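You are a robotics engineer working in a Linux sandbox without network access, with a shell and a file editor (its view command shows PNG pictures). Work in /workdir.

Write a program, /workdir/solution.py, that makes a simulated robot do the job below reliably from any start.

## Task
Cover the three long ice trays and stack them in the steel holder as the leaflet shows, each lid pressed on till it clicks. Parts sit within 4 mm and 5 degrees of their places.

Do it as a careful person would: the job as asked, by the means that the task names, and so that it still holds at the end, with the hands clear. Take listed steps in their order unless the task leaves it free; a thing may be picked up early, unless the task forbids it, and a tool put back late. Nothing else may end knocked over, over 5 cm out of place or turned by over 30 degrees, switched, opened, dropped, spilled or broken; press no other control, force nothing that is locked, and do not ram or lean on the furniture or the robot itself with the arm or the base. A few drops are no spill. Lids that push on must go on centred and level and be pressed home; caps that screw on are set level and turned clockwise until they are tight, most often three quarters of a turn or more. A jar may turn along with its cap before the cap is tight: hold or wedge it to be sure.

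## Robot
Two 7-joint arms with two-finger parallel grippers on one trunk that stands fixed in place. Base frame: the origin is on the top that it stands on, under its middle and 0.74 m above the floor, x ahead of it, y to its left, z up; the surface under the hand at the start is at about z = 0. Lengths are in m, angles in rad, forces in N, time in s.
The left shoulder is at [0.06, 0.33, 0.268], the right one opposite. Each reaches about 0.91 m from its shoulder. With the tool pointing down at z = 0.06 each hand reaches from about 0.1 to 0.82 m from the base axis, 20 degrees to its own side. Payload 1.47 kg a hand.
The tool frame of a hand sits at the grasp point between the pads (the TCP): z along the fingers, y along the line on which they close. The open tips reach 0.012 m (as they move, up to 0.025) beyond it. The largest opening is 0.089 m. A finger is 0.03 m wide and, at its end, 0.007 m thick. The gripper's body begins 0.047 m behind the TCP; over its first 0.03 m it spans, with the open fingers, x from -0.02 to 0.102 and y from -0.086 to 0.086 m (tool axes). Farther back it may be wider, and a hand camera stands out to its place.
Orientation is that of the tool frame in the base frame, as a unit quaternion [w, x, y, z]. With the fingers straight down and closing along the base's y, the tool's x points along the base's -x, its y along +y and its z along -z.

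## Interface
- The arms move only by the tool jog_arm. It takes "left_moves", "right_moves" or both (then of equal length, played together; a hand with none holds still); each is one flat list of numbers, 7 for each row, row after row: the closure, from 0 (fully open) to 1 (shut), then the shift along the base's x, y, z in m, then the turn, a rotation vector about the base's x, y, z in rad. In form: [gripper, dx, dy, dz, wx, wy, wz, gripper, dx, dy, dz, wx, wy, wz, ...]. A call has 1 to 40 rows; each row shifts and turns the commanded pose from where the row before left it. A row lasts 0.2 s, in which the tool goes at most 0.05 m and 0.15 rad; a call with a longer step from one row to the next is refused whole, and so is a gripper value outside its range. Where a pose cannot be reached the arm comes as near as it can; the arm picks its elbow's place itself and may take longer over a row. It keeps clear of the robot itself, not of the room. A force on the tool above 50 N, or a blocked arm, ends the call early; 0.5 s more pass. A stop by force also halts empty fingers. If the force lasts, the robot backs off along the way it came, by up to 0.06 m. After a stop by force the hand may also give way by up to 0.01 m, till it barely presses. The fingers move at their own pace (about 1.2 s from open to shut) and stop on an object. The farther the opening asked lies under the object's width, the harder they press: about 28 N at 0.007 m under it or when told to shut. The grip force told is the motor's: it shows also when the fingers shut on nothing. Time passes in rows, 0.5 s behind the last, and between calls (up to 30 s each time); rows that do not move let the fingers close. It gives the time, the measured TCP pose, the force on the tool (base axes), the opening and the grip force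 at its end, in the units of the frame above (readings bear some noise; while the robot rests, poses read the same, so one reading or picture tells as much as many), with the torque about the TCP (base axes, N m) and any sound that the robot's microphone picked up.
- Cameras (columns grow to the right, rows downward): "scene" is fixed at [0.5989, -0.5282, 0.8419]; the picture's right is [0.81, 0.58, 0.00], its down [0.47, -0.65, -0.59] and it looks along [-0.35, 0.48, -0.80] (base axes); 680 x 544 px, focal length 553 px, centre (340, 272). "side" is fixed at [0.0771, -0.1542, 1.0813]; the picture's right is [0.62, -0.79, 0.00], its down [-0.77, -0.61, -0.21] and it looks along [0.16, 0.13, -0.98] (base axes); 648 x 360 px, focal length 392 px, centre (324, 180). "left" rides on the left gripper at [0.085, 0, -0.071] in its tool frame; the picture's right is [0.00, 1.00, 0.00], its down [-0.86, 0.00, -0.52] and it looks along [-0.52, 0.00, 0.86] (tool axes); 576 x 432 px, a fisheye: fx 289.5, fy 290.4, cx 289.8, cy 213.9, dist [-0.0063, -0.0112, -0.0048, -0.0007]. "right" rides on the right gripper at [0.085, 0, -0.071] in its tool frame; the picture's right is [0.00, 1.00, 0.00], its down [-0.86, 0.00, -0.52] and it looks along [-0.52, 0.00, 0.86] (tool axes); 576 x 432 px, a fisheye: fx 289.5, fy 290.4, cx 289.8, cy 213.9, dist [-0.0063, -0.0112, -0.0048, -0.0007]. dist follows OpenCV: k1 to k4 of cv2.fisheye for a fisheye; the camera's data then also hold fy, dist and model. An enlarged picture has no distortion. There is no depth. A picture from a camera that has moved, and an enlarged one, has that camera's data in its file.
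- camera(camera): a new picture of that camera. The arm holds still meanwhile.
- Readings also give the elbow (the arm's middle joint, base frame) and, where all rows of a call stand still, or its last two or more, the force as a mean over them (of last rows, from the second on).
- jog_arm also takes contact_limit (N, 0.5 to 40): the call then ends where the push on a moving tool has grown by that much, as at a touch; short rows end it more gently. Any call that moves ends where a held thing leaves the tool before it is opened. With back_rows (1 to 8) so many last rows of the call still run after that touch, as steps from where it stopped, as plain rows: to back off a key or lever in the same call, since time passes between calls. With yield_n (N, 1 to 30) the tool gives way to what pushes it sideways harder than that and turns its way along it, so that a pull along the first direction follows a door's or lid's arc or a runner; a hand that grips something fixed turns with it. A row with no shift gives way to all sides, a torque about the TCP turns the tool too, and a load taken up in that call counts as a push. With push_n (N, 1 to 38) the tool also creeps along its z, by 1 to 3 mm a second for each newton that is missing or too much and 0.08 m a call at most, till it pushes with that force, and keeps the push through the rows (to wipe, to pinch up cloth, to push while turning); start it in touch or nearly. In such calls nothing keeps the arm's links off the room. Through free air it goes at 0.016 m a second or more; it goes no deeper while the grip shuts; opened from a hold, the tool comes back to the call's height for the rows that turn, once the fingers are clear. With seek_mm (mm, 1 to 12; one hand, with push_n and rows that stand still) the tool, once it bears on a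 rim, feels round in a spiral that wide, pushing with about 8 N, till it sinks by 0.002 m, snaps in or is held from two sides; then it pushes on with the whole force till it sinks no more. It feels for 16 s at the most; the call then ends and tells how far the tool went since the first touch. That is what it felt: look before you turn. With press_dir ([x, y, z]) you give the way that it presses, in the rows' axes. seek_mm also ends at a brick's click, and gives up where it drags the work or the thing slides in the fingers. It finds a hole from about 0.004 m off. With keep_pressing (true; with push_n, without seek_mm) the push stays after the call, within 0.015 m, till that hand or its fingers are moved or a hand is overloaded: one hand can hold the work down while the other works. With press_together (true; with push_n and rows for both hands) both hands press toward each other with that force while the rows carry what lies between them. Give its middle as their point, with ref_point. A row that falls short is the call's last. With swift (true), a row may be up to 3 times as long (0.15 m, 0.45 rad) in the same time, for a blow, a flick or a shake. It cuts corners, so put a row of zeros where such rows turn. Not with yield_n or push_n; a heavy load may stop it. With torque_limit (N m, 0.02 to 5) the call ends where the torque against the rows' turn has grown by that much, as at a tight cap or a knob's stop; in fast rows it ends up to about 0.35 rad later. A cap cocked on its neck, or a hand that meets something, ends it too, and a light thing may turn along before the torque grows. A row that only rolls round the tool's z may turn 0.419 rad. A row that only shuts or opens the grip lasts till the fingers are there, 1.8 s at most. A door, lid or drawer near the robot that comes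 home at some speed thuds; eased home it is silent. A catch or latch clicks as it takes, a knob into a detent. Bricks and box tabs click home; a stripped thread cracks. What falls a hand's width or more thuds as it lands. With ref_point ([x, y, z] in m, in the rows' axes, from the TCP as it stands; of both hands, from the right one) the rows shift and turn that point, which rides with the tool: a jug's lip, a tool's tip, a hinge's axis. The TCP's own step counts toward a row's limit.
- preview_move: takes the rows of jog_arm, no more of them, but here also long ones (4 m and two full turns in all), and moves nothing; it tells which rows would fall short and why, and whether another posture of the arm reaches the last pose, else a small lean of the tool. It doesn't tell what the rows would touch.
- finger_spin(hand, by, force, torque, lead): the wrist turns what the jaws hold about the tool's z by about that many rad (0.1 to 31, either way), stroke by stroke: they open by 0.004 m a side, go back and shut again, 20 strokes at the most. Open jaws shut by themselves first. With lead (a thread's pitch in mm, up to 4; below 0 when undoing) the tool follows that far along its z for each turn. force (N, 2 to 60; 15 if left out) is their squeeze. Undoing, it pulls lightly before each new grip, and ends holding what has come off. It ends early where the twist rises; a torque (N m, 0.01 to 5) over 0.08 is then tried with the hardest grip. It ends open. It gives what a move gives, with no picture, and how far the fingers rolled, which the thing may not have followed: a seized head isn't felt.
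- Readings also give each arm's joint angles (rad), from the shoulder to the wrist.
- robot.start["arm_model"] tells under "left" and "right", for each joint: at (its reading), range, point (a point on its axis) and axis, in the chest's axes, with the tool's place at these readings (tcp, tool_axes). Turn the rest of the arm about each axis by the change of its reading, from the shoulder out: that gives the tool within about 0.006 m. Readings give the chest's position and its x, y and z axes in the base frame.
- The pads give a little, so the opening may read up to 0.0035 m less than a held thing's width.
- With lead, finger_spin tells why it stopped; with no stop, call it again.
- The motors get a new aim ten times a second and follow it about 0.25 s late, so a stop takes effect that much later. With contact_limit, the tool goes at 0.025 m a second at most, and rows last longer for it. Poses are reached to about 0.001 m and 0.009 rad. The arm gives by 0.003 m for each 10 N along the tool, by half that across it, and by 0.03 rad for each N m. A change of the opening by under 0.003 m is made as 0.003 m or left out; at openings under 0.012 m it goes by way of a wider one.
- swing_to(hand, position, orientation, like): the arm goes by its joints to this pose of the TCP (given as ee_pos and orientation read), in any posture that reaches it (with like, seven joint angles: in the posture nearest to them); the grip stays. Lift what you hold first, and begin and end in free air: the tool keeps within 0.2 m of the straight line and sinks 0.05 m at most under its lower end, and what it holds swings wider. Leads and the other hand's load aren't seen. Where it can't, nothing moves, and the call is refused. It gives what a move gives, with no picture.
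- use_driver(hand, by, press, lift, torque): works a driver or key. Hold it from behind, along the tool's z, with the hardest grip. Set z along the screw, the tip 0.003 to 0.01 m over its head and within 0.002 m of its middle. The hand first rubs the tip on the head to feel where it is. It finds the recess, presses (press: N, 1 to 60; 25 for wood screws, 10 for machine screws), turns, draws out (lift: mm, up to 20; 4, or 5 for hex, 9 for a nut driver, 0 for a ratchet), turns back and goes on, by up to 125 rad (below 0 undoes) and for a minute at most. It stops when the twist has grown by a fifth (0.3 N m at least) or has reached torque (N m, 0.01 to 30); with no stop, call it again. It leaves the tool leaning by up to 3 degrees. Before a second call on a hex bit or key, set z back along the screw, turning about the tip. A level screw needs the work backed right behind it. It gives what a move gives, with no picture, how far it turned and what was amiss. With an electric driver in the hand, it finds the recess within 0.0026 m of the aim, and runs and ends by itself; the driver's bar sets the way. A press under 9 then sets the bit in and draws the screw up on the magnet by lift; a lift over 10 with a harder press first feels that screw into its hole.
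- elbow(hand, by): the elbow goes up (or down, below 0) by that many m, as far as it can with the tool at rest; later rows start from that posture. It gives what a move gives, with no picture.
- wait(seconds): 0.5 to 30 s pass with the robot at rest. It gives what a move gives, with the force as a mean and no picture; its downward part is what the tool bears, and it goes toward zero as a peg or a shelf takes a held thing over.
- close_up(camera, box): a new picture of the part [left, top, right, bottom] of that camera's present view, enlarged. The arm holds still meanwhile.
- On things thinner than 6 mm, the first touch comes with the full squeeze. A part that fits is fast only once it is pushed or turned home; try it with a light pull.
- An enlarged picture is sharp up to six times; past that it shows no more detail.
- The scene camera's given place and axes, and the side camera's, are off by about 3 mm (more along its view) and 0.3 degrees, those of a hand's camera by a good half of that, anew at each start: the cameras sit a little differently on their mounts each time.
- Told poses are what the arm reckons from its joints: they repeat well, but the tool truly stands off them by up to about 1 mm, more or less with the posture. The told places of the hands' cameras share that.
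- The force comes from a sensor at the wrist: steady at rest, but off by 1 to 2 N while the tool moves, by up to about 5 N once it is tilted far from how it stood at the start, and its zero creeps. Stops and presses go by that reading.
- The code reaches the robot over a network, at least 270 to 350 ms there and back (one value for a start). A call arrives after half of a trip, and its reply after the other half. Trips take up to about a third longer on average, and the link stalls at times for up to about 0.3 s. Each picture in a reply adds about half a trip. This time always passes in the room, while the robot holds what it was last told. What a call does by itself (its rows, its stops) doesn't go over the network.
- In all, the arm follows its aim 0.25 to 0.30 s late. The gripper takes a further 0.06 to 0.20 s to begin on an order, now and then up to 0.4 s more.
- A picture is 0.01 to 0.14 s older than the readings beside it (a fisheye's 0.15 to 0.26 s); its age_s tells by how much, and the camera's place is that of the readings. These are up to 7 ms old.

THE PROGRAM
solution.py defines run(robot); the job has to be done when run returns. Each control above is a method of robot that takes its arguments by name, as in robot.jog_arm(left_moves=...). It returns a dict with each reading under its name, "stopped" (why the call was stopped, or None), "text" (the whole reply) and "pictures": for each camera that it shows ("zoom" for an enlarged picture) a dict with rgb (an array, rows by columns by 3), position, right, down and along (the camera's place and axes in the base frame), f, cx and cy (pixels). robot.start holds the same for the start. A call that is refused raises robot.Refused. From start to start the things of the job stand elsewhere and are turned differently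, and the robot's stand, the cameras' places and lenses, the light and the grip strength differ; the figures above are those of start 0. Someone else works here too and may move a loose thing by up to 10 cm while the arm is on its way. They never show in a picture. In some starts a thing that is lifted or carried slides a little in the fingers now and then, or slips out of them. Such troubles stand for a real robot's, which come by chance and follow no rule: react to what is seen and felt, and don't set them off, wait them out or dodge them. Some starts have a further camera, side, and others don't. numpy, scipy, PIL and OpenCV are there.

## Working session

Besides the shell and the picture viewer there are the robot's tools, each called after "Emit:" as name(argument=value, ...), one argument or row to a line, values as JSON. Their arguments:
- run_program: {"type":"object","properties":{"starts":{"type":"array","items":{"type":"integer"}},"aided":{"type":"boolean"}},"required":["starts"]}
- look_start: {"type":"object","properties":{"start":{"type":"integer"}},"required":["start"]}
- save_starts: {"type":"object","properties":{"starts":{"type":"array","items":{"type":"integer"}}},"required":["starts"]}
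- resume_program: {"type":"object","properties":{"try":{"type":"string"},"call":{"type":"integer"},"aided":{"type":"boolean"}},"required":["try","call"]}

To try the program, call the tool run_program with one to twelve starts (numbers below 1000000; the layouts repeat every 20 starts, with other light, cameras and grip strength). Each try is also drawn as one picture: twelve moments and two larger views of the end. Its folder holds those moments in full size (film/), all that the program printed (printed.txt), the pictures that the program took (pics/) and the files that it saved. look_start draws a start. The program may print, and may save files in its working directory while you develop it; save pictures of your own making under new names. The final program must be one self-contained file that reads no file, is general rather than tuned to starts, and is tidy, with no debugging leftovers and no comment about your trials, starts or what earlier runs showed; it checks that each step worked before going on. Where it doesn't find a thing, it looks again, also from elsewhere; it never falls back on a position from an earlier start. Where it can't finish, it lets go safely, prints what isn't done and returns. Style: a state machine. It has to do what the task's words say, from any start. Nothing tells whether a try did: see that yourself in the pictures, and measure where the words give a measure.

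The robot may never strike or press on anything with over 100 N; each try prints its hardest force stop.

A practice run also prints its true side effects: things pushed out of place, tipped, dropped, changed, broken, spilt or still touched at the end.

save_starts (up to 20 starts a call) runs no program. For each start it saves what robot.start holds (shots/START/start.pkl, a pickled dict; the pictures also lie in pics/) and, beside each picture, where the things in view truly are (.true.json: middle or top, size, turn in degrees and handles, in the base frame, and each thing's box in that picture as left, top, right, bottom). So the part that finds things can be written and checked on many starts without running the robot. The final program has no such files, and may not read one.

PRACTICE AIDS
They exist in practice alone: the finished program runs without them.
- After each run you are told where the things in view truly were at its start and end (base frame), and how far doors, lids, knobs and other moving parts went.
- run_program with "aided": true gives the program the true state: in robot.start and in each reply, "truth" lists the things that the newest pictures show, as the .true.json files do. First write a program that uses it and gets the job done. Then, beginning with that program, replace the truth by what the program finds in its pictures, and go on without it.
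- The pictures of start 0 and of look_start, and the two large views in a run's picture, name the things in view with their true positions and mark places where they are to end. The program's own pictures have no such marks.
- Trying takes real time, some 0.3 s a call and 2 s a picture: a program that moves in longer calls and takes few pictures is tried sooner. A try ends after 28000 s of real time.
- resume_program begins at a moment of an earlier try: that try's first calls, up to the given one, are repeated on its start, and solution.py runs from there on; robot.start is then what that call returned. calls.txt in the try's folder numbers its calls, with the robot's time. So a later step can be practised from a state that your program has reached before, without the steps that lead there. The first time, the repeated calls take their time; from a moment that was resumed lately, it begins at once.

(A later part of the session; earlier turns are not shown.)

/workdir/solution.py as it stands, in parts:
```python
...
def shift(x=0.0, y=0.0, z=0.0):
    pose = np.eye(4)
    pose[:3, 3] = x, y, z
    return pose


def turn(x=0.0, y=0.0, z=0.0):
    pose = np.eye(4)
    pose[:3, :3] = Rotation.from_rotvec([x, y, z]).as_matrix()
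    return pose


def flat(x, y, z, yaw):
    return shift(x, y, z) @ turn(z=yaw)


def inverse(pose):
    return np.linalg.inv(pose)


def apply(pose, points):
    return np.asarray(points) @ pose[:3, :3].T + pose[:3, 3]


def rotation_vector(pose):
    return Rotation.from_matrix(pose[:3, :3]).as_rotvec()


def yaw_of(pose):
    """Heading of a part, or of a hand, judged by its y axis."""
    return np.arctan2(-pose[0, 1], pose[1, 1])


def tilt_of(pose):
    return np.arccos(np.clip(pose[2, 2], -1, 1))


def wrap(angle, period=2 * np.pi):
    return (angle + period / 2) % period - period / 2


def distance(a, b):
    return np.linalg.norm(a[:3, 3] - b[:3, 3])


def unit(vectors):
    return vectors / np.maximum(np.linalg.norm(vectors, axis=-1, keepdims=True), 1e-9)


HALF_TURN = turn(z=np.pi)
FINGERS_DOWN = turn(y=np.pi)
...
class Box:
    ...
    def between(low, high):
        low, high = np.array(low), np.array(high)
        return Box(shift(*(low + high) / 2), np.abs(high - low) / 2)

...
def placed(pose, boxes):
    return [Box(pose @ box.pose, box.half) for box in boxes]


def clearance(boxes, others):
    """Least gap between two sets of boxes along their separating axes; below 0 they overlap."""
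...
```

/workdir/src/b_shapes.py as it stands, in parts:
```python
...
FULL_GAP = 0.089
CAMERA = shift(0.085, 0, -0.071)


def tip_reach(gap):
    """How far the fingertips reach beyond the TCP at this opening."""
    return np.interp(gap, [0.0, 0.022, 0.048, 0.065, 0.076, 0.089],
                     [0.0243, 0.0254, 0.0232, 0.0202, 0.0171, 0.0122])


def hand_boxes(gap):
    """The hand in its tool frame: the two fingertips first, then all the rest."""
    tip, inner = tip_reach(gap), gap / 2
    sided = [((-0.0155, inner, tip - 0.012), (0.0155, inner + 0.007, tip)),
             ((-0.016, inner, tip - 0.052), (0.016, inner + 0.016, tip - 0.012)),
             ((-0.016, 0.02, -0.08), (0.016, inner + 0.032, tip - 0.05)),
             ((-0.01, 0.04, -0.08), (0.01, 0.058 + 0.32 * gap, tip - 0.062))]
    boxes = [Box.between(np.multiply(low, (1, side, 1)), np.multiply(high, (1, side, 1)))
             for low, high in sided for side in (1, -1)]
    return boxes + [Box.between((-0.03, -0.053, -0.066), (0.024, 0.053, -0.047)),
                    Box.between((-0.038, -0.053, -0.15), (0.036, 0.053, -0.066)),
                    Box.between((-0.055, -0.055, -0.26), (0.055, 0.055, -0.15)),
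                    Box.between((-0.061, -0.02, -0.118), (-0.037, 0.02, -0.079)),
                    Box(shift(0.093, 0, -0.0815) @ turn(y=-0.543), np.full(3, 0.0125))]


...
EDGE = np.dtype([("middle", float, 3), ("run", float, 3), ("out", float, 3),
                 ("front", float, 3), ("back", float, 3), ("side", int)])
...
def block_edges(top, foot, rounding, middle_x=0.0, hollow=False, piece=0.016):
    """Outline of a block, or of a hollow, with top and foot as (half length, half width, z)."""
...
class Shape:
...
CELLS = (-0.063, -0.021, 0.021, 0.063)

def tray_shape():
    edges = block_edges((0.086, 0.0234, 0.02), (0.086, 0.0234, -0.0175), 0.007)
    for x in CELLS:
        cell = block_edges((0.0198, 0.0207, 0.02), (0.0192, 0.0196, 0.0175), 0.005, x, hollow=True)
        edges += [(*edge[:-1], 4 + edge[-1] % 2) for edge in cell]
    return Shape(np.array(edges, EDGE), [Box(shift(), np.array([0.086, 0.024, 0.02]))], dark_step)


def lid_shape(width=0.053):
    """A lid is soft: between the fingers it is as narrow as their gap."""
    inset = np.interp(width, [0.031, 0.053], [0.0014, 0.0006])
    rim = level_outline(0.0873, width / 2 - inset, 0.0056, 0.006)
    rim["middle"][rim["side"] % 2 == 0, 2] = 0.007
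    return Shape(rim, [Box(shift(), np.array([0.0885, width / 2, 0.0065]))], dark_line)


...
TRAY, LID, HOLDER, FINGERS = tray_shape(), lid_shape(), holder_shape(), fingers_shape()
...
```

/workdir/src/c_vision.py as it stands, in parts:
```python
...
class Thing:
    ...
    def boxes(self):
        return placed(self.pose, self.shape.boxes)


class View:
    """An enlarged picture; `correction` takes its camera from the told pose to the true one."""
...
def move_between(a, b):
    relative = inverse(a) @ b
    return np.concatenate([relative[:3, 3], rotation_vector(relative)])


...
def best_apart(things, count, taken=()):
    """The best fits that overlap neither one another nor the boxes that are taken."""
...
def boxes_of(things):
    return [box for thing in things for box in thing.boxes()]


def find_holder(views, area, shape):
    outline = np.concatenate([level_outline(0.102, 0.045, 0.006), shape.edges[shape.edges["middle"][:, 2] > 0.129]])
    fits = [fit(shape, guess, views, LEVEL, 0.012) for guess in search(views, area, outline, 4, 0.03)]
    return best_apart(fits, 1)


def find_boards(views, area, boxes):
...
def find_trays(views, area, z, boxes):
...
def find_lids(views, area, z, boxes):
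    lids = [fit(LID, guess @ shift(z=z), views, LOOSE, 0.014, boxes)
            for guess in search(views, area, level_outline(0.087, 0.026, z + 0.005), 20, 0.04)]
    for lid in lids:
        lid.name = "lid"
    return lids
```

```bash
cd /workdir && df -h . | tail -1 && python3 - <<'E'
s=open('src/b_shapes.py').read()
a=s.index('def tray_shape'); b=s.index('def lid_shape')
s=s[:a]+'''def tray_shape(width=0.048):
    """Each cell counts as a side of its own, so that a fit that is a cell off scores low."""
    edges = [(*edge[:-1], 0) for edge in block_edges((0.086, width / 2, 0.02), (0.086, width / 2, -0.0175), 0.007)]
    for number, x in enumerate(CELLS, 1):
        cell = block_edges((0.0198, width * 0.43, 0.02), (0.0192, width * 0.402, 0.0175), 0.005, x, hollow=True)
        edges += [(*edge[:-1], number) for edge in cell]
    return Shape(np.array(edges, EDGE), [Box(shift(), np.array([0.086, width / 2, 0.02]))], dark_step)


'''+s[b:]
open('src/b_shapes.py','w').write(s)
E
cat > src/d_arm.py <<'E'


# ------------------------------------------------------------------ arms

TRAVEL_HEIGHT = 0.2
MID_TWIST = 2.9


class Trouble(Exception):
    """A step did not go as planned."""


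def at_height(pose, z):
    return shift(z=z - pose[2, 3]) @ pose


class Arm:
    def __init__(self, robot, name):
        self.robot, self.name = robot, name
        self.side = 1 if name == "left" else -1
        self.foot = np.array([0.06, self.side * 0.33, 0.0])
        self.reply = robot.start
        self.closure = 0.0
        self.mount = np.eye(4)

    def read(self, key):
        return np.array(self.reply[f"{self.name}_{key}"])

    @property
    def pose(self):
        w, *xyz = self.read("orientation")
        return shift(*self.read("ee_pos")) @ turn(*Rotation.from_quat([*xyz, w]).as_rotvec())

    @property
    def gap(self):
        return float(self.read("finger_gap"))

    def to_polar(self, pose, twist_near=MID_TWIST):
        """A pose as bearing and distance from the arm's foot, height, wrist twist and lean."""
        x, y, z = pose[:3, 3] - self.foot
        bearing, yaw = np.arctan2(y, x), yaw_of(pose)
        twist = twist_near + wrap(self.side * (yaw - bearing) - twist_near)
        return np.array([bearing, np.hypot(x, y), z, twist, *rotation_vector(turn(z=-yaw) @ pose @ FINGERS_DOWN)])

    def from_polar(self, polar):
        bearing, radius, z, twist, *lean = polar
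        return flat(*self.foot, bearing) @ flat(radius, 0, z, self.side * twist) @ turn(*lean) @ FINGERS_DOWN

    def strain(self, pose):
        """0 for a comfortable pose, 1 where the wrist is at the end of its twist or too near the foot."""
        _, radius, _, twist = self.to_polar(pose @ shift(z=-0.2))[:4]
        return max(0.0, (abs(twist - MID_TWIST) - 1.7) / 0.8, (0.22 - radius) / 0.045)

    def rows(self, targets, step, swing=0.14):
        """Rows that lead through the targets, on arcs round the arm's foot."""
        knots = [self.to_polar(self.pose, self.read("joint angles")[6] + MID_TWIST), *map(self.to_polar, targets)]
        poses = [self.pose]
        for start, end in zip(knots, knots[1:]):
            bearing, radius, z, twist, *lean = end - start
            length = np.linalg.norm([bearing * max(start[1], end[1]), radius, z])
            angle = abs(bearing + self.side * twist) + np.linalg.norm(lean)
            count = int(max(length / step, angle / swing)) + 1
            poses += [self.from_polar(polar) for polar in np.linspace(start, end, count + 1)[1:]]
        return np.array([[self.closure, *(b - a)[:3, 3], *rotation_vector(b @ inverse(a))]
                         for a, b in zip(poses, poses[1:])])

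    def can_follow(self, targets):
        rows = self.rows(targets, step=0.15, swing=0.6)
        try:
            reply = self.robot.preview_move(**{f"{self.name}_moves": rows.ravel().tolist()})
        except self.robot.Refused:
            return False
        return "every row is in reach" in reply["text"]

    def jog(self, rows, **options):
        """Play rows; gives the reason if they were stopped."""
        for first in range(0, len(rows), 40):
            moves = np.ravel(rows[first:first + 40]).tolist()
            self.reply = self.robot.jog_arm(**{f"{self.name}_moves": moves}, **options)
            if self.reply["stopped"]:
                break
        return self.reply["stopped"]

    def stay(self, count, **options):
        return self.jog([[self.closure, 0, 0, 0, 0, 0, 0]] * count, **options)

    def move(self, target, step=0.04, within=0.004):
        for _ in range(3):
            stopped = self.jog(self.rows([target], step))
            if stopped:
                raise Trouble(f"the {self.name} arm stopped: {stopped}")
            miss = move_between(self.pose, target)
            if np.linalg.norm(miss * (1, 1, 1, 0.09, 0.09, 0.09)) < within:
                return
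        if np.linalg.norm(miss[:3]) > 0.006:
            raise Trouble(f"the {self.name} arm fell short")

    def touch(self, target, force, step=0.005):
        """Go towards the target till something resists; tells whether anything did."""
        stopped = self.jog(self.rows([target], step), contact_limit=force)
        if stopped and "as much as was asked" not in stopped:
            raise Trouble(f"the {self.name} arm stopped: {stopped}")
        return bool(stopped)

    def push(self, force):
        """Push along the fingers; tells whether that was heard to click."""
        self.stay(5, push_n=force)
        return any(sound in str(self.reply.get("heard")) for sound in ("snap", "click"))

    def grip(self, gap):
        self.closure = 1 - gap / FULL_GAP
        if self.stay(2):
            self.stay(4)

    def rise(self, step=0.02):
        if self.pose[2, 3] < TRAVEL_HEIGHT - 0.005:
            self.move(at_height(self.pose, TRAVEL_HEIGHT), step)

    def viewpoint(self, x, y, z, lean):
        """The tool's pose with its camera at that place on this arm's side, looking outward."""
        return flat(x, self.side * y, z, self.side * np.pi / 2) @ FINGERS_DOWN @ turn(y=lean) @ inverse(CAMERA)

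    def park(self):
        place = self.viewpoint(0.3, 0.42, 0.36, 0.4)
        if distance(self.pose, place) > 0.01:
            self.rise()
            self.move(place)

    def look(self, points):
        """An enlarged view of these points from the hand's fisheye camera."""
        lens, tool = self.robot.start["pictures"][self.name], self.pose
        local = apply(inverse(tool @ CAMERA @ LENS), points)
        aside = np.linalg.norm(local[:, :2], axis=1, keepdims=True)
        pixels = (lens["cx"], lens["cy"]) + lens["f"] * np.arctan2(aside, local[:, 2:]) * unit(local[:, :2])
        size = np.array(lens["rgb"].shape[1::-1])
        low = np.clip(pixels.min(0), 0, size - 60)
        high = np.clip(pixels.max(0), low + 60, size)
        reply = self.robot.close_up(camera=self.name, box=[int(value) for value in (*low, *high)])
        hand = [Box(box.pose, box.half + 0.001) for box in placed(tool, hand_boxes(self.gap)[:-1])]
        return View(reply["pictures"]["zoom"], tool @ self.mount @ inverse(tool), hand)

    def calibrate(self):
        """Find how the camera sits on the hand, from where it sees the open fingers."""
        self.mount = np.eye(4)
        camera = self.pose @ CAMERA
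        view = self.look(Box(self.pose, np.array([0.016, 0.062, 0.015])).corners())
        view.in_the_way = []
        fingers = fit(FINGERS, camera, [view], np.array([0.002] * 3 + [0.003] * 3), 0.008)
        if fingers.score > 0.7:
            self.mount = CAMERA @ inverse(fingers.pose) @ self.pose
        return fingers.score > 0.7
E
cat > src/e_plan.py <<'E'


# ------------------------------------------------------------------ planning


@dataclass(frozen=True)
class Kind:
    """How one kind of part is handled."""
    shape: object      # its shape, given its width
    width: float
    squeeze: float     # the opening to ask for
    held_gap: float    # the opening that results
    lean: float        # the preferred lean of the hand along the part
    depths: tuple      # heights of the fingertips over its middle, best first
    resting: float     # how far over its seat it may come to rest when it is put in


TRAYS = Kind(tray_shape, 0.048, 0.0, 0.046, 0.2, (-0.012, -0.005), 0.0035)
LIDS = Kind(lid_shape, 0.053, 0.03, 0.0315, 0.0, (-0.0065, -0.0045, -0.0025, 0.0), 0.02)
OFFSETS = (0.0, 0.014, -0.014, 0.03, -0.03, 0.045, -0.045, 0.06, -0.06)
LEANS = (0.0, 0.1, 0.2, 0.35, 0.5, -0.15, -0.3, -0.45)
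OPENINGS = (0.021, 0.014, 0.008)
STAND_OFF = shift(z=-0.07)


@dataclass
class Grasp:
    arm: Arm
    part: Thing
    hold: np.ndarray   # the tool's pose in the part's frame
    opening: float
    direct: bool       # whether the part can go into the holder when held so


def holds(kind):
    """Ways to hold a part across its width, each with its cost."""
    for flip, offset, lean, depth in itertools.product((shift(), HALF_TURN), OFFSETS, LEANS, kind.depths):
        tips = flip @ shift(offset, 0, depth + 0.013 * abs(np.sin(lean)))
        hold = tips @ FINGERS_DOWN @ turn(y=lean) @ shift(z=-tip_reach(kind.held_gap))
        cost = (offset / 0.025) ** 2 + abs(lean - kind.lean) / 0.12 + (depth - kind.depths[0]) / 0.003
        yield cost + 1.5 * (lean < 0), hold


def free_opening(tool, kind, obstacles):
    """The widest opening with which the hand can come to this pose and shut, or None."""
    if clearance(placed(tool, hand_boxes(kind.held_gap)), obstacles) < 0.001:
        return None
    for spare in OPENINGS:
        hand = hand_boxes(kind.width + spare)
        if all(clearance(placed(tool @ shift(z=-back), hand), obstacles) > 0.002 for back in (0, 0.03, 0.06)):
            return kind.width + spare
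    return None


def way_to_put(arm, place, hold, kind, obstacles):
    """The tool's pose that puts a part, held so, in a place, either way round; or None."""
    hand = hand_boxes(kind.width + OPENINGS[1])
    for tool in sorted((place @ flip @ hold for flip in (shift(), HALF_TURN)), key=arm.strain):
        if arm.strain(tool) < 1 and clearance(placed(tool, hand), obstacles) > 0.002:
            return tool
    return None


def plan_grasp(arms, parts, kind, things, holder, seat, avoid):
    """The cheapest grasp of any of the parts that is clear and in reach, or None."""
    options = []
    for arm, part, (cost, hold) in itertools.product(arms, parts, holds(kind)):
        tool = part.pose @ hold
        if arm.strain(tool) < 1 and arm.side * tool[1, 3] > -0.2:
            tried = sum(distance(tool, pose) < 0.01 for pose in avoid)
            far = np.linalg.norm(tool[:3, 3] - arm.foot) > 0.5
            options.append((cost + 3 * arm.strain(tool) + 4 * tried + 6 * far + 3 * tilt_of(part.pose),
                            arm, part, hold))
    options.sort(key=lambda option: option[0])
    for direct in (True, False):
        previews = 0
        for _, arm, part, hold in options:
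            tool = part.pose @ hold
            put = way_to_put(arm, seat, hold, kind, holder.boxes()) if direct else tool
            if put is None:
                continue
            opening = free_opening(tool, kind, boxes_of(thing for thing in things if thing is not part))
            if opening is None:
                continue
            above = at_height(tool @ STAND_OFF, max(TRAVEL_HEIGHT, tool[2, 3] + 0.07))
            if arm.can_follow([above, tool @ STAND_OFF, tool, at_height(tool, TRAVEL_HEIGHT),
                               at_height(put, TRAVEL_HEIGHT), put]):
                return Grasp(arm, part, hold, opening, direct)
            previews += 1
            if previews == 25:
                break
    return None


def free_spot(arm, hold, kind, things, boards):
    """The tool's pose that lays the held part on level, open ground where it is easy to take."""
    obstacles, half = boxes_of(things), kind.shape().half
    places = [board.pose @ shift(y=y, z=max(box.corners()[:, 2].max() for box in board.shape.boxes[::3]))
              for board in boards for y in np.arange(-0.08, 0.081, 0.01)]
    places += [flat(x, y, 0, yaw) for x in np.arange(0.24, 0.37, 0.02) for y in np.arange(-0.3, 0.31, 0.02)
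               for yaw in np.arange(4) * np.pi / 4]
    for ground in sorted(places, key=lambda place: distance(place, shift(0.34, arm.side * 0.27))):
        place = ground @ shift(z=half[2])
        if clearance([Box(place, half + (0.008, 0.01, -0.002))], obstacles) > 0:
            tool = way_to_put(arm, place, hold, kind, obstacles)
            if tool is not None and arm.can_follow([at_height(tool, TRAVEL_HEIGHT), tool]):
                return tool
    return None
E
cat > src/f_job.py <<'E'


# ------------------------------------------------------------------ the job

LEAFLET_ORDER = ("black tray", "lid", "red tray", "lid", "teal tray", "lid")
SEAT_HEIGHTS = (0.028, 0.0465, 0.0705, 0.089, 0.113, 0.1315)
WORK_AREA = ((0.04, -0.64), (0.64, 0.64))
VIEWPOINTS = (((0.3, 0.42, 0.36, 0.4), (0.48, 0.34, 0.35, 0.4), (0.46, 0.06, 0.34, 0.1), (0.22, 0.08, 0.34, 0.1)),
              ((0.27, 0.5, 0.4, 0.5), (0.5, 0.48, 0.4, 0.5), (0.4, 0.2, 0.42, 0.3), (0.3, 0.0, 0.38, 0.1)))
MOST_SETBACKS = 14


class State(Enum):
    PREPARE = auto()
    SURVEY = auto()
    APPROACH = auto()
    PICK = auto()
    SET_ASIDE = auto()
    ALIGN = auto()
    INSERT = auto()
    CHECK_TRAY = auto()
    PRESS_LID = auto()
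    ADVANCE = auto()
    RECOVER = auto()
    GIVE_UP = auto()
    END = auto()


def surroundings(thing, margin):
    """Corners of the space round a thing, to aim a picture at."""
    corners = np.concatenate([box.corners() for box in thing.shape.boxes])
    extra = (margin, margin, 0)
    return apply(thing.pose, Box.between(corners.min(0) - extra, corners.max(0) + extra).corners())


class Job:
    """Each state is the method of the same name, and gives the state that follows."""

    def __init__(self, robot):
        self.robot = robot
        self.arms = [Arm(robot, "left"), Arm(robot, "right")]
        self.arm = self.arms[0]
        self.holder, self.boards, self.loose = None, [], []
        self.stack = []          # the finished parts, posed in the holder's frame
        self.grasp = None
        self.goal = None         # the tool's pose with the held part on its seat
        self.holding = False
        self.failed_grasps = []
        self.surveys = 0
        self.setbacks = 0

    def run(self):
        state = State.PREPARE
        while state is not State.END:
            try:
                state = getattr(self, state.name.lower())()
            except (Trouble, self.robot.Refused) as trouble:
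                print(f"{state.name.lower()}: {trouble}")
                self.setbacks += 1
                state = State.RECOVER if self.setbacks < MOST_SETBACKS else State.GIVE_UP

    # what is known

    @property
    def wanted(self):
        return LEAFLET_ORDER[len(self.stack)]

    @property
    def kind(self):
        return LIDS if self.wanted == "lid" else TRAYS

    @property
    def seat(self):
        """Where the wanted part belongs: a tray in the holder's middle, a lid right on its tray."""
        over = self.stack[-1].pose if self.kind is LIDS else shift()
        return at_height(self.holder.pose @ over, SEAT_HEIGHTS[len(self.stack)])

    def stacked(self):
        return [Thing(part.shape, self.holder.pose @ part.pose) for part in self.stack]

    def things(self):
        return [self.holder, *self.boards, *self.loose, *self.stacked()]

    def filled_holder(self):
        return Shape(HOLDER.edges, HOLDER.boxes + boxes_of(self.stack), HOLDER.likelihood)

    def still_held(self):
        gap, force = self.arm.gap, self.arm.read("grasp_force")
        return self.kind.held_gap - 0.006 < gap < self.kind.width + 0.004 and force > 2

    # measuring

    def scan(self, arm):
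        """Views of this arm's side of the table; the slanting ones show the clear lids."""
        views = []
        for viewpoint in VIEWPOINTS[self.surveys % 2]:
            target = arm.viewpoint(*viewpoint)
            if not arm.can_follow([target]):
                continue
            arm.move(target)
            for x, y in itertools.product((0.21, 0.45), (0.13, 0.43)):
                tile = Box(shift(x, arm.side * y, 0.02), np.array([0.14, 0.16, 0]))
                if unit(apply(inverse(target @ CAMERA @ LENS), tile.pose[:3, 3]))[2] > 0.6:
                    views.append(arm.look(tile.corners()))
        arm.park()
        return views

    def measure_hold(self):
        """See how the part lies in the fingers now, as it may have slid."""
        if not self.still_held():
            raise Trouble(f"the {self.wanted} is not in the hand")
        part = Thing(self.kind.shape(self.arm.gap), self.arm.pose @ inverse(self.grasp.hold))
        view = self.arm.look(surroundings(part, 0.012))
        seen = fit(part.shape, part.pose, [view], np.array([0.004, 0.0005, 0.006, 0.01, 0.07, 0.006]), 0.016)
        if seen.score < 0.35:
            raise Trouble(f"the {self.wanted} does not show in the hand as it should")
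        self.grasp.hold = inverse(seen.pose) @ self.arm.pose

    def measure_holder(self, views):
        seen = fit(self.filled_holder(), self.holder.pose, views, LEVEL / 2, 0.006)
        if seen.score < 0.4:
            raise Trouble("the holder is not where it was")
        self.holder.pose = seen.pose

    def measure_tray(self, index, views):
        """The pose, in the holder's frame, of the tray that should be on this seat."""
        seat = self.holder.pose @ shift(z=SEAT_HEIGHTS[index])
        seen = fit(TRAY, seat, views, np.array([0.003, 0.003, 0.001, 0.02, 0.02, 0.02]), 0.008, self.holder.boxes())
        off = move_between(seat, seen.pose)
        if seen.score < 0.45 or np.abs(off[:3]).max() > 0.0035 or np.abs(off[3:]).max() > 0.06:
            raise Trouble(f"the {LEAFLET_ORDER[index]} is not on its seat")
        return flat(off[0], off[1], SEAT_HEIGHTS[index], off[5])

    # states

    def prepare(self):
        for arm in self.arms:
            arm.park()
        for arm in self.arms:
            for viewpoint in VIEWPOINTS[1]:
                if arm.calibrate():
                    break
                arm.move(arm.viewpoint(*viewpoint))
            arm.park()
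        return State.SURVEY

    def survey(self):
        views = [view for arm in self.arms for view in self.scan(arm)]
        self.surveys += 1
        found = find_holder(views, WORK_AREA, self.filled_holder())
        if not found or found[0].score < 0.45:
            raise Trouble("the holder is not to be seen")
        self.holder = Thing(HOLDER, found[0].pose)
        solid = boxes_of([self.holder, *self.stacked()])
        trays = [tray for tray in find_trays(views, WORK_AREA, 0.026, solid) if tray.score > 0.45]
        trays = best_apart(trays, 3 - (len(self.stack) + 1) // 2, solid)
        solid += boxes_of(trays)
        lids = [lid for lid in find_lids(views, WORK_AREA, 0.018, solid) if lid.score > 0.52]
        self.loose = trays + best_apart(lids, 3 - len(self.stack) // 2, solid)
        self.boards = [board for board in find_boards(views, WORK_AREA, solid) if board.score > 0.5]
        return State.APPROACH

    def approach(self):
        parts = [part for part in self.loose if part.name == self.wanted]
        if not parts:
            raise Trouble(f"no {self.wanted} is to be seen")
        self.grasp = plan_grasp(self.arms, parts, self.kind, self.things(), self.holder, self.seat, self.failed_grasps)
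        if self.grasp is None:
            raise Trouble(f"there is no way to take the {self.wanted}")
        self.arm, part = self.grasp.arm, self.grasp.part
        for arm in self.arms:
            if arm is not self.arm:
                arm.park()
        ready = part.pose @ self.grasp.hold @ STAND_OFF
        self.arm.grip(self.grasp.opening)
        self.arm.move(at_height(ready, max(TRAVEL_HEIGHT, ready[2, 3])))
        if self.arm.touch(ready, 6):
            raise Trouble("something is in the hand's way")
        view = self.arm.look(surroundings(part, 0.025))
        seen = fit(part.shape, part.pose, [view], np.array([0.004, 0.004, 0.0003, 0.005, 0.005, 0.02]), 0.01,
                   self.holder.boxes())
        if seen.score < 0.5:
            raise Trouble(f"the {self.wanted} is not where it was")
        part.pose = seen.pose
        return State.PICK

    def pick(self):
        tool = self.grasp.part.pose @ self.grasp.hold
        self.failed_grasps.append(tool)
        self.arm.move(tool @ shift(z=-0.05), within=0.001)
        if self.arm.touch(tool, 4) and distance(self.arm.pose, tool) > 0.003:
            raise Trouble("the fingers met something")
        self.holding = True
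        self.arm.grip(self.kind.squeeze)
        if not self.still_held():
            raise Trouble(f"the fingers missed the {self.wanted}")
        self.loose.remove(self.grasp.part)
        self.arm.rise()
        self.failed_grasps.pop()
        return State.ALIGN if self.grasp.direct else State.SET_ASIDE

    def set_aside(self):
        """Lay the held part down, to take it anew in a better way."""
        self.lay_down()
        return State.RECOVER

    def lay_down(self):
        self.arm.rise()
        tool = free_spot(self.arm, self.grasp.hold, self.kind, self.things(), self.boards)
        if tool is None:
            tool = self.grasp.part.pose @ self.grasp.hold
        self.arm.move(at_height(tool, TRAVEL_HEIGHT))
        if not self.arm.touch(shift(z=0.015) @ tool, 4):
            self.arm.touch(shift(z=-0.004) @ tool, 3, step=0.0015)
        self.let_go()

    def let_go(self):
        self.arm.grip(self.kind.width + OPENINGS[1])
        self.holding = False

    def align(self):
        """Look past the held part from both sides of the holder, and work out where to put it."""
        over = way_to_put(self.arm, self.seat, self.grasp.hold, self.kind, [])
        if over is None:
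            return State.SET_ASIDE
        over = at_height(over, TRAVEL_HEIGHT)
        views = []
        for place in sorted((over @ shift(y=y) for y in (0.065, -0.065)), key=lambda each: distance(each, self.arm.pose)):
            self.arm.move(place)
            views.append(self.arm.look(surroundings(self.holder, 0.005)))
            views[-1].in_the_way += placed(place @ inverse(self.grasp.hold), self.kind.shape(self.arm.gap + 0.004).boxes)
        self.measure_hold()
        self.measure_holder(views)
        if self.kind is LIDS:
            self.stack[-1].pose = self.measure_tray(len(self.stack) - 1, views)
        self.goal = way_to_put(self.arm, self.seat, self.grasp.hold, self.kind, self.holder.boxes())
        return State.SET_ASIDE if self.goal is None else State.INSERT

    def insert(self):
        self.arm.move(at_height(self.goal, TRAVEL_HEIGHT), within=0.0005)
        if not self.arm.touch(shift(z=0.025) @ self.goal, 5):
            self.arm.move(shift(z=0.025) @ self.goal, within=0.0004)
            self.arm.touch(shift(z=-0.004) @ self.goal, 4, step=0.0015)
        if self.arm.pose[2, 3] - self.goal[2, 3] > self.kind.resting:
            raise Trouble(f"the {self.wanted} did not go down to its seat")
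        self.let_go()
        return State.PRESS_LID if self.kind is LIDS else State.CHECK_TRAY

    def check_tray(self):
        self.arm.rise()
        views = [self.arm.look(surroundings(self.holder, 0.005))]
        self.stack.append(Thing(TRAY, self.measure_tray(len(self.stack), views)))
        return State.ADVANCE

    def press_lid(self):
        """Press on the lid's middle with the fingertips, harder and harder, till it clicks."""
        gap = 0.02
        hold = shift(z=0.004 + tip_reach(gap)) @ FINGERS_DOWN
        tool = min((self.seat @ flip @ hold for flip in (shift(), HALF_TURN)),
                   key=lambda each: np.linalg.norm(move_between(self.arm.pose, each)))
        self.arm.move(at_height(self.arm.pose, tool[2, 3] + 0.03), step=0.01)
        self.arm.grip(gap)
        self.arm.move(shift(z=0.025) @ tool, within=0.001)
        self.arm.touch(shift(z=-0.004) @ tool, 3, step=0.0015)
        if self.arm.pose[2, 3] - tool[2, 3] > 0.012:
            raise Trouble("the lid does not lie on its tray")
        clicked = any(self.arm.push(force) for force in (10, 18, 25, 32, 38))
        self.arm.move(shift(z=0.02) @ tool, step=0.01)
        if not clicked:
            raise Trouble("the lid did not click")
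        self.stack.append(Thing(LID, inverse(self.holder.pose) @ self.seat))
        return State.ADVANCE

    def advance(self):
        self.arm.rise()
        self.failed_grasps.clear()
        if len(self.stack) < len(LEAFLET_ORDER):
            return State.APPROACH
        self.arm.park()
        print("All three trays are covered and stacked.")
        return State.END

    def recover(self):
        if self.holding and self.still_held():
            self.arm.rise(step=0.01)
            return State.ALIGN
        self.holding = False
        self.arm.grip(max(self.arm.gap, 0.06))
        self.arm.park()
        return State.SURVEY if len(self.stack) < len(LEAFLET_ORDER) else State.ADVANCE

    def give_up(self):
        print("Not done:", ", ".join(LEAFLET_ORDER[len(self.stack):]))
        return State.END


def run(robot):
    Job(robot).run()
E
python3 - <<'E'
s=open('/workdir/src/b_shapes.py').read()
s=s.replace("CAMERA = shift(0.085, 0, -0.071)\n","CAMERA = shift(0.085, 0, -0.071)\nLENS = turn(y=-0.543) @ turn(z=np.pi / 2)\n").replace("shift(0.093, 0, -0.0815) @ turn(y=-0.543)","shift(0.093, 0, -0.0815) @ LENS")
open('/workdir/src/b_shapes.py','w').write(s)
E
cat > dev/hook.py <<'E'


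# ---- dev logging
import pickle,sys,traceback,time as _time
np.set_printoptions(suppress=True,linewidth=200,precision=1)
class Dev: truth=[]; pics=[]; state=''; t=0; job=None; calls=0; known={}
def _tp(t): return flat(*t['centre'],np.radians(t['yaw']))
def _err(P,name):
    c=[t for t in Dev.truth if name in t['name']]
    if not c: return ''
    t=min(c,key=lambda t:distance(_tp(t),P)); T=_tp(t)
    if T[:3,0]@P[:3,0]<0: T=T@HALF_TURN
    return np.array([*apply(inverse(T),P[:3,3])*1000,np.degrees(wrap(np.arctan2(P[1,0],P[0,0])-yaw_of(T),np.pi)),np.degrees(tilt_of(P)),t['tilt']])
class Spy:
    def __init__(s,r): s.r=r; s.start=r.start; s.Refused=r.Refused
    def __getattr__(s,n):
        def f(**k):
            r=getattr(s.r,n)(**k); Dev.calls+=1; Dev.t=r.get('time_s',Dev.t)
            if r.get('truth'): Dev.truth=r['truth']
            if n=='close_up':
                a=[a for a in Dev.job.arms if a.name==k['camera']][0]; p=dict(r['pictures']['zoom'])
                p['rgb']=cv2.imencode('.jpg',p['rgb'],[1,95])[1]
                p.update(truth=r.get('truth',[]),tool=a.pose,gap=a.gap,hand=a.name,mount=a.mount,state=Dev.state,level=len(Dev.job.stack),call=Dev.calls,survey=Dev.job.surveys); Dev.pics.append(p)
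            if n=='jog_arm':
                h='left' if 'left_moves' in k else 'right'
                if r['stopped'] or r.get('heard') or 'push_n' in k:
                    g=Dev.job.goal; o='' if g is None or Dev.state not in('insert','press_lid') else ((r[h+'_ee_pos']-g[:3,3])@turn(z=yaw_of(g))[:3,:3])*1000
                    print('     jog',{a:b for a,b in k.items() if 'moves' not in a},(r['stopped'] or '')[:34],'| heard',r.get('heard'),'z %.4f'%r[h+'_ee_pos'][2],o,'F',np.array(r[h+'_ft_force']),r[h+'_finger_gap'],r[h+'_grasp_force'])
            return r
        return f
_fit=fit
def fit(shape,guess,views,spread,reach,boxes=()):
    r=_fit(shape,guess,views,spread,reach,boxes); who=sys._getframe(1).f_code.co_name
    if Dev.state not in('survey',) and not who.startswith(('<','find')):
        n={dark_line:'milky',dark_step:'ice tray',colour_step:'holder'}[shape.likelihood]
        print('     fit',who,'%.2f'%r.score,'moved',move_between(guess,r.pose)*[1e3,1e3,1e3,57.3,57.3,57.3],'ERR',_err(r.pose@shift(z=.065*(n=='holder')),n) if shape is not FINGERS else '')
    return r
def _wrap(n):
    f=getattr(Job,n)
    def g(s):
        Dev.state=n; print(f'[{Dev.t:.0f}s call {Dev.calls}] {n} {len(s.stack)}')
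        try: return f(s)
        finally:
            if n=='survey':
                Dev.truth=list({(t['name'],tuple(t['centre'])):t for p in Dev.pics if p['state']==n and p['survey']==Dev.pics[-1]['survey'] for t in p['truth']}.values())
                for t in [s.holder,*s.loose,*s.boards]:
                    if t: print('     ',t.name,'%.2f'%t.score,t.pose[:3,3]*1000,_err(t.pose@shift(z=.065*(t is s.holder)),'holder' if t is s.holder else 'milky' if t.name=='lid' else t.name[:3]+'' if t.name else 'board'))
                if s.surveys>1: print('      TRUTH',[(t['name'][5:10],t['centre'],t['yaw'],t['tilt']) for t in Dev.truth if 'long' in t['name'] or 'holder' in t['name']])
            if n=='approach' and s.grasp: h=s.grasp.hold; print('     grasp',s.arm.name,'off',apply(h,[0,0,.024])*1000*-np.sign(h[0,0]),'lean %.2f'%np.arcsin(h[2,0]),'open %.3f'%s.grasp.opening,s.grasp.direct,'strain %.2f'%s.arm.strain(s.grasp.part.pose@h))
    setattr(Job,n,g)
for _s in State:
    if hasattr(Job,_s.name.lower()): _wrap(_s.name.lower())
def run(robot):
    Dev.job=Job(Spy(robot)); t0=_time.process_time()
    try: Dev.job.run()
    except Exception: traceback.print_exc(file=sys.stdout)
    finally:
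        pickle.dump(Dev.pics,open('pics.pkl','wb')); print('RESULT',len(Dev.job.stack),'setbacks',Dev.job.setbacks,'cpu',round(_time.process_time()-t0)); print(' '*3000)
E
cat > build.sh <<'E'
#!/bin/sh
cd /workdir && cat src/[a-f]_*.py "$@" > solution.py && python3 -c "import solution"
E
chmod +x build.sh; ./build.sh dev/hook.py; python3 -c "
from solution import *
print((LENS[:3,:3].T).round(2))"
```

```text
/dev/vda        252G  2.6G   79G   4% /
[[ 0.   1.   0. ]
 [-0.9  0.  -0.5]
 [-0.5  0.   0.9]]
```

Emit:
run_program(
  starts=[0,27],
  aided=true,
)

```text
start 0: the program ran to its end; ended at 1290 s after 950 calls; force stops 0; side effects: stack lid2 is still touched; picture: runs/011_start0/film.png
truly, at the start (base frame, m): steel freezer holder middle [0.349, 0.049, 0.065], turned 84.0 degrees; long black ice tray middle [0.333, 0.313, 0.028], turned -94.0 degrees; long red ice tray middle [0.415, 0.307, 0.028], turned -94.0 degrees; long teal ice tray middle [0.25, 0.318, 0.028], turned -94.0 degrees; long milky lid middle [0.224, -0.212, 0.015], turned 92.0 degrees; long milky lid middle [0.353, -0.271, 0.022], turned -79.0 degrees; long milky lid middle [0.435, -0.256, 0.022], turned -79.0 degrees; blue tray board middle [0.333, 0.313, 0.006], turned -94.0 degrees; blue lid board middle [0.353, -0.271, 0.008], turned -79.0 degrees; ice tray leaflet middle [0.62, 0.007, 0.133], turned -89.0 degrees
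truly, at the end (base frame, m): steel freezer holder middle [0.349, 0.049, 0.065], turned 84.0 degrees; long black ice tray middle [0.35, 0.048, 0.028], turned -96.0 degrees; long red ice tray middle [0.415, 0.307, 0.028], turned -94.0 degrees; long teal ice tray middle [0.25, 0.318, 0.028], turned -94.0 degrees; long milky lid middle [0.223, -0.213, 0.015], turned 91.0 degrees; long milky lid middle [0.428, -0.211, 0.1], turned -82.0 degrees; long milky lid middle [0.437, -0.256, 0.022], turned -82.0 degrees; blue lid board middle [0.353, -0.271, 0.008], turned -79.0 degrees; ice tray leaflet middle [0.62, 0.007, 0.133], turned -89.0 degrees; blue tray board middle [0.333, 0.313, 0.006], turned -94.0 degrees

start 27: the program ran to its end; ended at 873 s after 760 calls; force stops 2, the hardest at 50 N; side effects: none; picture: runs/011_start27/film.png
truly, at the start (base frame, m): steel freezer holder middle [0.319, 0.085, 0.065], turned -138.0 degrees; long black ice tray middle [0.373, 0.396, 0.028], turned -91.0 degrees; long red ice tray middle [0.456, 0.395, 0.028], turned -91.0 degrees; long teal ice tray middle [0.29, 0.397, 0.028], turned -91.0 degrees; long milky lid middle [0.233, -0.249, 0.022], turned -82.0 degrees; long milky lid middle [0.315, -0.237, 0.022], turned -82.0 degrees; long milky lid middle [0.431, -0.285, 0.016], turned 94.0 degrees; ice tray leaflet middle [0.615, 0.038, 0.133], turned -89.0 degrees; blue lid board middle [0.315, -0.237, 0.008], turned -82.0 degrees; blue tray board middle [0.373, 0.396, 0.006], turned -91.0 degrees
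truly, at the end (base frame, m): steel freezer holder middle [0.319, 0.086, 0.065], turned -137.0 degrees; long black ice tray middle [0.319, 0.086, 0.028], turned -136.0 degrees; long red ice tray middle [0.318, 0.086, 0.071], turned -136.0 degrees; long teal ice tray middle [0.29, 0.397, 0.028], turned -91.0 degrees; long milky lid middle [0.339, -0.235, 0.022], turned 98.0 degrees; long milky lid middle [0.319, 0.086, 0.047], turned -136.0 degrees; long milky lid middle [0.432, -0.285, 0.016], turned 93.0 degrees; blue tray board middle [0.373, 0.396, 0.006], turned -91.0 degrees; blue lid board middle [0.316, -0.237, 0.008], turned -82.0 degrees
```

```bash
cd /workdir && cut -c1-200 runs/011_start0/printed.txt | head -62; echo ......; cut -c1-200 runs/011_start27/printed.txt | sed -n 14,75p
```

```text
[0s call 0] prepare 0
     fit calibrate 0.95 moved [ 2.2 -2.4 -0.2 -0.1  0.   0.1] ERR 
     fit calibrate 0.96 moved [-0.3  1.   2.2  0.1  0.  -0.1] ERR 
[8s call 4] survey 0
       0.00 [349.2  49.5   0.9] [ 0.5 -0.2  0.9 -0.2  0.   0. ]
      red tray 0.75 [414.1 309.8  27.8] [ 2.7  1.1 -0.2  0.2  2.2  0. ]
      teal tray 0.61 [247.6 320.3  28. ] [ 2.2  2.5 -0.   0.3  2.8  0. ]
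      black tray 0.57 [331.  315.2  28.3] [2.  2.1 0.3 0.4 0.3 0. ]
      lid 0.70 [ 352.5 -269.9   20.8] [ 1.1  0.2 -1.2 -0.4  1.1  0. ]
      lid 0.60 [ 223.9 -212.2   14.8] [-0.2  0.1 -0.2  0.2 12.9 14. ]
      lid 0.59 [ 434.7 -254.5   20.8] [ 1.6 -0.  -1.2 -0.4  2.1  0. ]
       0.79 [330.4 315.    0.3] [ 1.9  2.7 -5.7  0.2  0.   0. ]
       0.72 [ 353.5 -274.7    0.9] [-3.7  0.2 -7.1 -0.3  0.   0. ]
[52s call 54] approach 0
     fit approach 0.85 moved [-1.  -0.8 -0.   0.   0.  -0. ] ERR [1.  1.3 0.2 0.4 0.3 0. ]
     grasp left off [ -0.1   0.  -10. ] lean 0.20 open 0.069 True strain 0.00
[79s call 59] pick 0
[90s call 63] align 0
     fit measure_hold 0.86 moved [ 0.3  0.8 -1.3 -0.2 -0.4  0.1] ERR [ 0.8  0.9  0.4 -0.   0.2  0. ]
     fit measure_holder 0.75 moved [ 0.6  0.1  0.2 -0.   0.   0.6] ERR [ 1.1 -0.1  1.1  0.3  0.   0. ]
[94s call 68] insert 0
     jog {'contact_limit': 4} stopped in row 20 (left hand): the | heard None z 0.0428 [-0.4  0.1  0. ] F [ 0.   0.3 -1.3] 0.046 26.9
[115s call 77] check_tray 0
     fit measure_tray 0.82 moved [ 0.1  0.8 -0.3  0.  -0.2  0. ] ERR [2.1 1.8 0.8 0.4 0.2 0. ]
[118s call 79] advance 1
[118s call 79] approach 1
     fit approach 0.79 moved [-1.3 -0.5 -0.2  0.  -0.1 -0.1] ERR [-0.2 -0.3 -1.4 -0.5  1.1  0. ]
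     grasp right off [-0.   0.   5.9] lean -0.00 open 0.074 False strain 0.00
[140s call 110] pick 1
[151s call 115] set_aside 1
     jog {'contact_limit': 3} stopped in row 6 (right hand): the | heard None z 0.0458  F [-0.3 -0.6  0.2] 0.032 7.0
[164s call 120] recover 1
[171s call 123] survey 1
       0.00 [348.   50.3   0.7] [1.2 1.1 0.7 0.3 0.  0. ]
      red tray 0.82 [414. 310.  27.] [ 2.9  1.2 -1.   0.3  0.6  0. ]
      teal tray 0.67 [249.4 321.   28. ] [ 3.   0.8  0.  -0.2  5.2  0. ]
      lid 0.67 [ 434.9 -256.2   21.7] [-0.1  0.1 -0.3 -0.1  1.6  0. ]
      lid 0.62 [ 224.  -214.2   16.9] [-1.2  0.1  1.9  0.1 13.3 14. ]
       0.72 [ 352.7 -270.7    1.6] [ 0.3  0.3 -6.4 -0.3  0.   0. ]
       0.77 [330.8 316.1   0.4] [ 2.9  2.5 -5.6  0.2  0.   0. ]
      TRUTH [(' free', [0.349, 0.049, 0.065], 84.0, 0), ('black', [0.35, 0.048, 0.028], -96.0, 0), ('red i', [0.415, 0.307, 0.028], -94.0, 0), ('teal ', [0.25, 0.318, 0.028], -94.0, 0), ('milky', [0.2
[216s call 173] approach 1
     fit approach 0.58 moved [-0.6 -0.8 -0.   0.   0.1  0.2] ERR [-0.8 -0.8 -0.3  0.1  1.5  0. ]
     grasp right off [14.  -0.   5.9] lean -0.00 open 0.074 True strain 0.00
[247s call 178] pick 1
     jog {'contact_limit': 4} stopped in row 11 (right hand): th | heard None z 0.0466  F [-0.4 -1.   1. ] 0.0736 0.0
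pick: the fingers met something
[252s call 181] recover 1
[259s call 184] survey 1
       0.00 [347.4  50.4   0.3] [1.2 1.8 0.3 0.1 0.  0. ]
      red tray 0.77 [413.9 309.8  27.3] [ 2.7  1.3 -0.7  0.3  0.8  0. ]
      teal tray 0.74 [249.1 320.8  28.3] [2.7 1.1 0.3 0.2 3.6 0. ]
      lid 0.68 [ 435.  -255.    20.9] [ 0.9 -0.2 -1.1  0.3  3.   0. ]
      lid 0.67 [ 223.6 -212.    14.7] [ 1.   0.4 -0.3  0.  13.3 14. ]
       0.64 [ 352.6 -271.     1.1] [ 0.1  0.4 -6.9 -0.4  0.   0. ]
       0.81 [333.7 315.    0. ] [ 2.  -0.5 -6.   0.3  0.   0. ]
      TRUTH [(' free', [0.349, 0.049, 0.065], 84.0, 0), ('black', [0.35, 0.048, 0.028], -96.0, 0), ('red i', [0.415, 0.307, 0.028], -94.0, 0), ('teal ', [0.25, 0.318, 0.028], -94.0, 0), ('milky', [0.2
[303s call 234] approach 1
     fit approach 0.59 moved [-0.6 -0.3 -0.1  0.   0.2  0.6] ERR [ 0.3 -0.5 -1.2  0.9  3.   0. ]
     grasp right off [-14.    0.    5.9] lean -0.00 open 0.074 True strain 0.00
[329s call 239] pick 1
     jog {'contact_limit': 4} stopped in row 11 (right hand): th | heard None z 0.0472  F [-0.2 -0.5  0.2] 0.0736 0.1
......
[52s call 54] approach 0
     fit approach 0.84 moved [ 0.7 -0.7  0.1  0.  -0.   0. ] ERR [ 0.4  0.9 -0.2  0.5  0.5  0. ]
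     grasp left off [ -0.1   0.  -10. ] lean 0.20 open 0.069 True strain 0.00
[77s call 59] pick 0
[86s call 63] align 0
     fit measure_hold 0.90 moved [ 0.9 -0.   0.4  0.  -0.2  0. ] ERR [ 1.  -0.   0.2  0.3  0.1  1. ]
     fit measure_holder 0.86 moved [ 0.8  0.7 -0.   0.   0.   0.4] ERR [ 0.3 -0.1 -0.5  0.8  0.   0. ]
[91s call 68] insert 0
     jog {'contact_limit': 4} stopped in row 19 (left hand): the | heard None z 0.0416 [-0.5  0.1  0.6] F [-0.4  0.  -1.1] 0.0465 26.4
[112s call 77] check_tray 0
     fit measure_tray 0.83 moved [-0.8  0.4  0.4 -0.  -0.2  0.2] ERR [ 0.2  1.  -0.2  0.   0.2  0. ]
[115s call 79] advance 1
[115s call 79] approach 1
     fit approach 0.77 moved [ 0.2 -0.5 -0.2 -0.  -0.  -0.2] ERR [ 0.7 -0.3 -1.6  0.3  1.5  0. ]
     grasp right off [-0.   0.   5.9] lean -0.00 open 0.074 False strain 0.00
[136s call 110] pick 1
[147s call 115] set_aside 1
     jog {'contact_limit': 3} stopped in row 8 (right hand): the | heard None z 0.0388  F [-0.2 -0.2 -0.1] 0.0316 5.3
[159s call 120] recover 1
[166s call 123] survey 1
       0.00 [317.9  84.    1.1] [-1.5 -0.   1.1  0.4  0.   0. ]
      red tray 0.80 [454.2 395.   27.6] [-0.1  1.8 -0.4  0.5  0.3  0. ]
      teal tray 0.68 [289.1 396.5  27.9] [-0.5  0.8 -0.1  0.6  4.4  0. ]
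      lid 0.74 [ 232.8 -250.    19.7] [-1.   0.4 -2.3  0.1  1.1  0. ]
      lid 0.74 [ 333.7 -236.5   18.9] [-0.4  0.4 -3.1 -0.4  0.8  0. ]
      lid 0.65 [ 430.6 -286.3   16.3] [-1.2  1.4  0.3 -0.1 10.8 12. ]
       0.71 [ 318.2 -236.4    0.5] [ 0.3 -2.3 -7.5  0.5  0.   0. ]
       0.77 [373.9 395.3   0.7] [-0.7 -0.9 -5.3  0.5  0.   0. ]
      TRUTH [(' free', [0.319, 0.085, 0.065], -138.0, 0), ('black', [0.319, 0.084, 0.028], -137.0, 0), ('red i', [0.456, 0.395, 0.028], -91.0, 0), ('teal ', [0.29, 0.397, 0.028], -91.0, 0), ('milky', 
[209s call 173] approach 1
     fit approach 0.74 moved [ 0.9 -0.  -0.1  0.   0.1 -0. ] ERR [ 0.5  0.4 -3.2 -0.4  0.7  0. ]
     grasp right off [14.  -0.   5.9] lean -0.00 open 0.074 True strain 0.00
[236s call 178] pick 1
[245s call 182] align 1
     fit measure_hold 0.71 moved [-0.1 -0.1 -0.5  0.   0.9  0.1] ERR [ 0.3  0.5 -2.1 -0.4  1.   1. ]
     fit measure_holder 0.63 moved [ 2.  -2.7 -0.  -0.  -0.   0.2] ERR [ 0.6 -2.7  1.1  0.6  0.   0. ]
     fit measure_tray 0.81 moved [-0.7  2.6 -1.2 -0.1  0.1  0.4] ERR [ 0.5  0.6 -0.1 -0.   0.1  0. ]
[250s call 187] insert 1
     jog {'contact_limit': 4} stopped in row 20 (right hand): th | heard None z 0.0615 [ 0.2 -0.2 -3.4] F [-0.8 -0.8  0.2] 0.0532 28.1
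[269s call 196] press_lid 1
     jog {'contact_limit': 3} stopped in row 18 (right hand): th | heard None z 0.0773 [-14.1   0.3  12.4] F [-0.6 -1.   0.5] 0.0199 0.2
     jog {'push_n': 10}  | heard None z 0.0769 [-14.6   0.3  12. ] F [-2.1 -4.5 10.2] 0.0199 0.5
     jog {'push_n': 18}  | heard None z 0.0767 [-14.9   0.3  11.8] F [-4.4 -6.6 17.9] 0.0204 1.9
     jog {'push_n': 25}  | heard snap z 0.0757 [-14.5   0.1  10.8] F [ -8.  -11.4  24.1] 0.0207 2.5
[288s call 206] advance 2
[290s call 207] approach 2
     fit approach 0.94 moved [ 0.6 -0.5  0.1  0.  -0.   0.1] ERR [ 0.6  1.3 -0.3  0.5  0.3  0. ]
     grasp left off [ -0.1   0.  -10. ] lean 0.20 open 0.069 False strain 0.00
[311s call 238] pick 2
[322s call 244] set_aside 2
     jog {'contact_limit': 3} stopped in row 11 (left hand): the | heard None z 0.0352  F [ 0.  -0.2 -2.7] 0.0465 26.2
[338s call 249] recover 2
[345s call 252] survey 2
       0.00 [318.7  84.6   0.3] [-0.5 -0.   0.3  0.6  0.   0. ]
      red tray 0.83 [339.7 219.6  20.1] [-1.3 -0.4  0.1  0.   0.2  0. ]
      teal tray 0.72 [288.3 396.9  26.4] [-0.1  1.7 -1.6  0.6  0.1  0. ]
      lid 0.77 [ 430.7 -284.2   15.8] [ 0.8  1.2 -0.2 -0.7 11.5 12. ]
      lid 0.62 [ 233.6 -248.5   21.6] [ 0.4 -0.7 -0.4  0.9  0.8  0. ]
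       0.74 [ 318.3 -236.3    0.5] [ 0.4 -2.4 -7.5  0.5  0.   0. ]
       0.77 [371.1 396.1   0.1] [ 0.1  1.9 -5.9  0.4  0.   0. ]
      TRUTH [(' free', [0.319, 0.085, 0.065], -138.0, 0), ('black', [0.319, 0.085, 0.028], -137.0, 0), ('red i', [0.341, 0.22, 0.02], 0.0, 0), ('teal ', [0.29, 0.397, 0.028], -91.0, 0), ('milky', [0.2
[385s call 302] approach 2
```

```bash
cd /workdir && grep -m2 TRUTH runs/011_start0/printed.txt | cut -c180-; python3 - <<'E'
s=open('dev/hook.py').read()
s=s.replace("""            if n=='jog_arm':""","""            if n=='preview_move' and 'every row is in reach' not in r['text']: print('     preview',len(list(k.values())[0])//7,r['text'][:260].replace('\\n',' '))
            if n=='jog_arm':""")
s=s.replace("""    return r
def _wrap""","""        if shape is not FINGERS: Dev.fits.append(dict(who=who,name=n,edges=shape.edges,own=_bx(shape.boxes),width=shape.half[1]*2,guess=guess,views=[(v.index,v.pose,_bx(v.in_the_way)) for v in views],spread=spread,reach=reach,boxes=_bx(boxes),truth=Dev.truth,level=len(Dev.job.stack)))
    return r
_bx=lambda B:[(b.pose,b.half) for b in B]
Dev.fits=[]; _vi=View.__init__
def _vinit(s,*a): _vi(s,*a); s.index=len(Dev.pics)-1
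View.__init__=_vinit
def _wrap""").replace("pickle.dump(Dev.pics,","pickle.dump((Dev.pics,Dev.fits),")
s+="MOST_SETBACKS=3\n"
open('dev/hook.py','w').write(s)
E
./build.sh dev/hook.py; echo "Job.set_aside=lambda s: State.END" >> solution.py
```

```text
0, 0), ('milky', [0.224, -0.213, 0.015], 92.0, 14), ('milky', [0.3, -0.465, 0.247], -90.0, 23), ('milky', [0.435, -0.256, 0.022], -79.0, 0), ('milky', [0.27, -0.534, 0.284], -90.0, 29), ('milky', [0.5, -0.513, 0.284], -90.0, 29), ('milky', [0.4, -0.256, 0.313], -90.0, 17), ('milky', [0.4, -0.256, 0.312], -90.0, 17), ('milky', [0.3, -0.076, 0.287], -90.0, 5)]
0, 0), ('milky', [0.224, -0.213, 0.015], 92.0, 14), ('milky', [0.3, -0.466, 0.25], -90.0, 23), ('milky', [0.435, -0.256, 0.022], -80.0, 0), ('milky', [0.3, -0.466, 0.249], -90.0, 23), ('milky', [0.48, -0.386, 0.24], -90.0, 23), ('milky', [0.459, -0.135, 0.249], -90.0, 5), ('milky', [0.22, -0.157, 0.248], -90.0, 6), ('milky', [0.221, -0.157, 0.248], -90.0, 6)]
```

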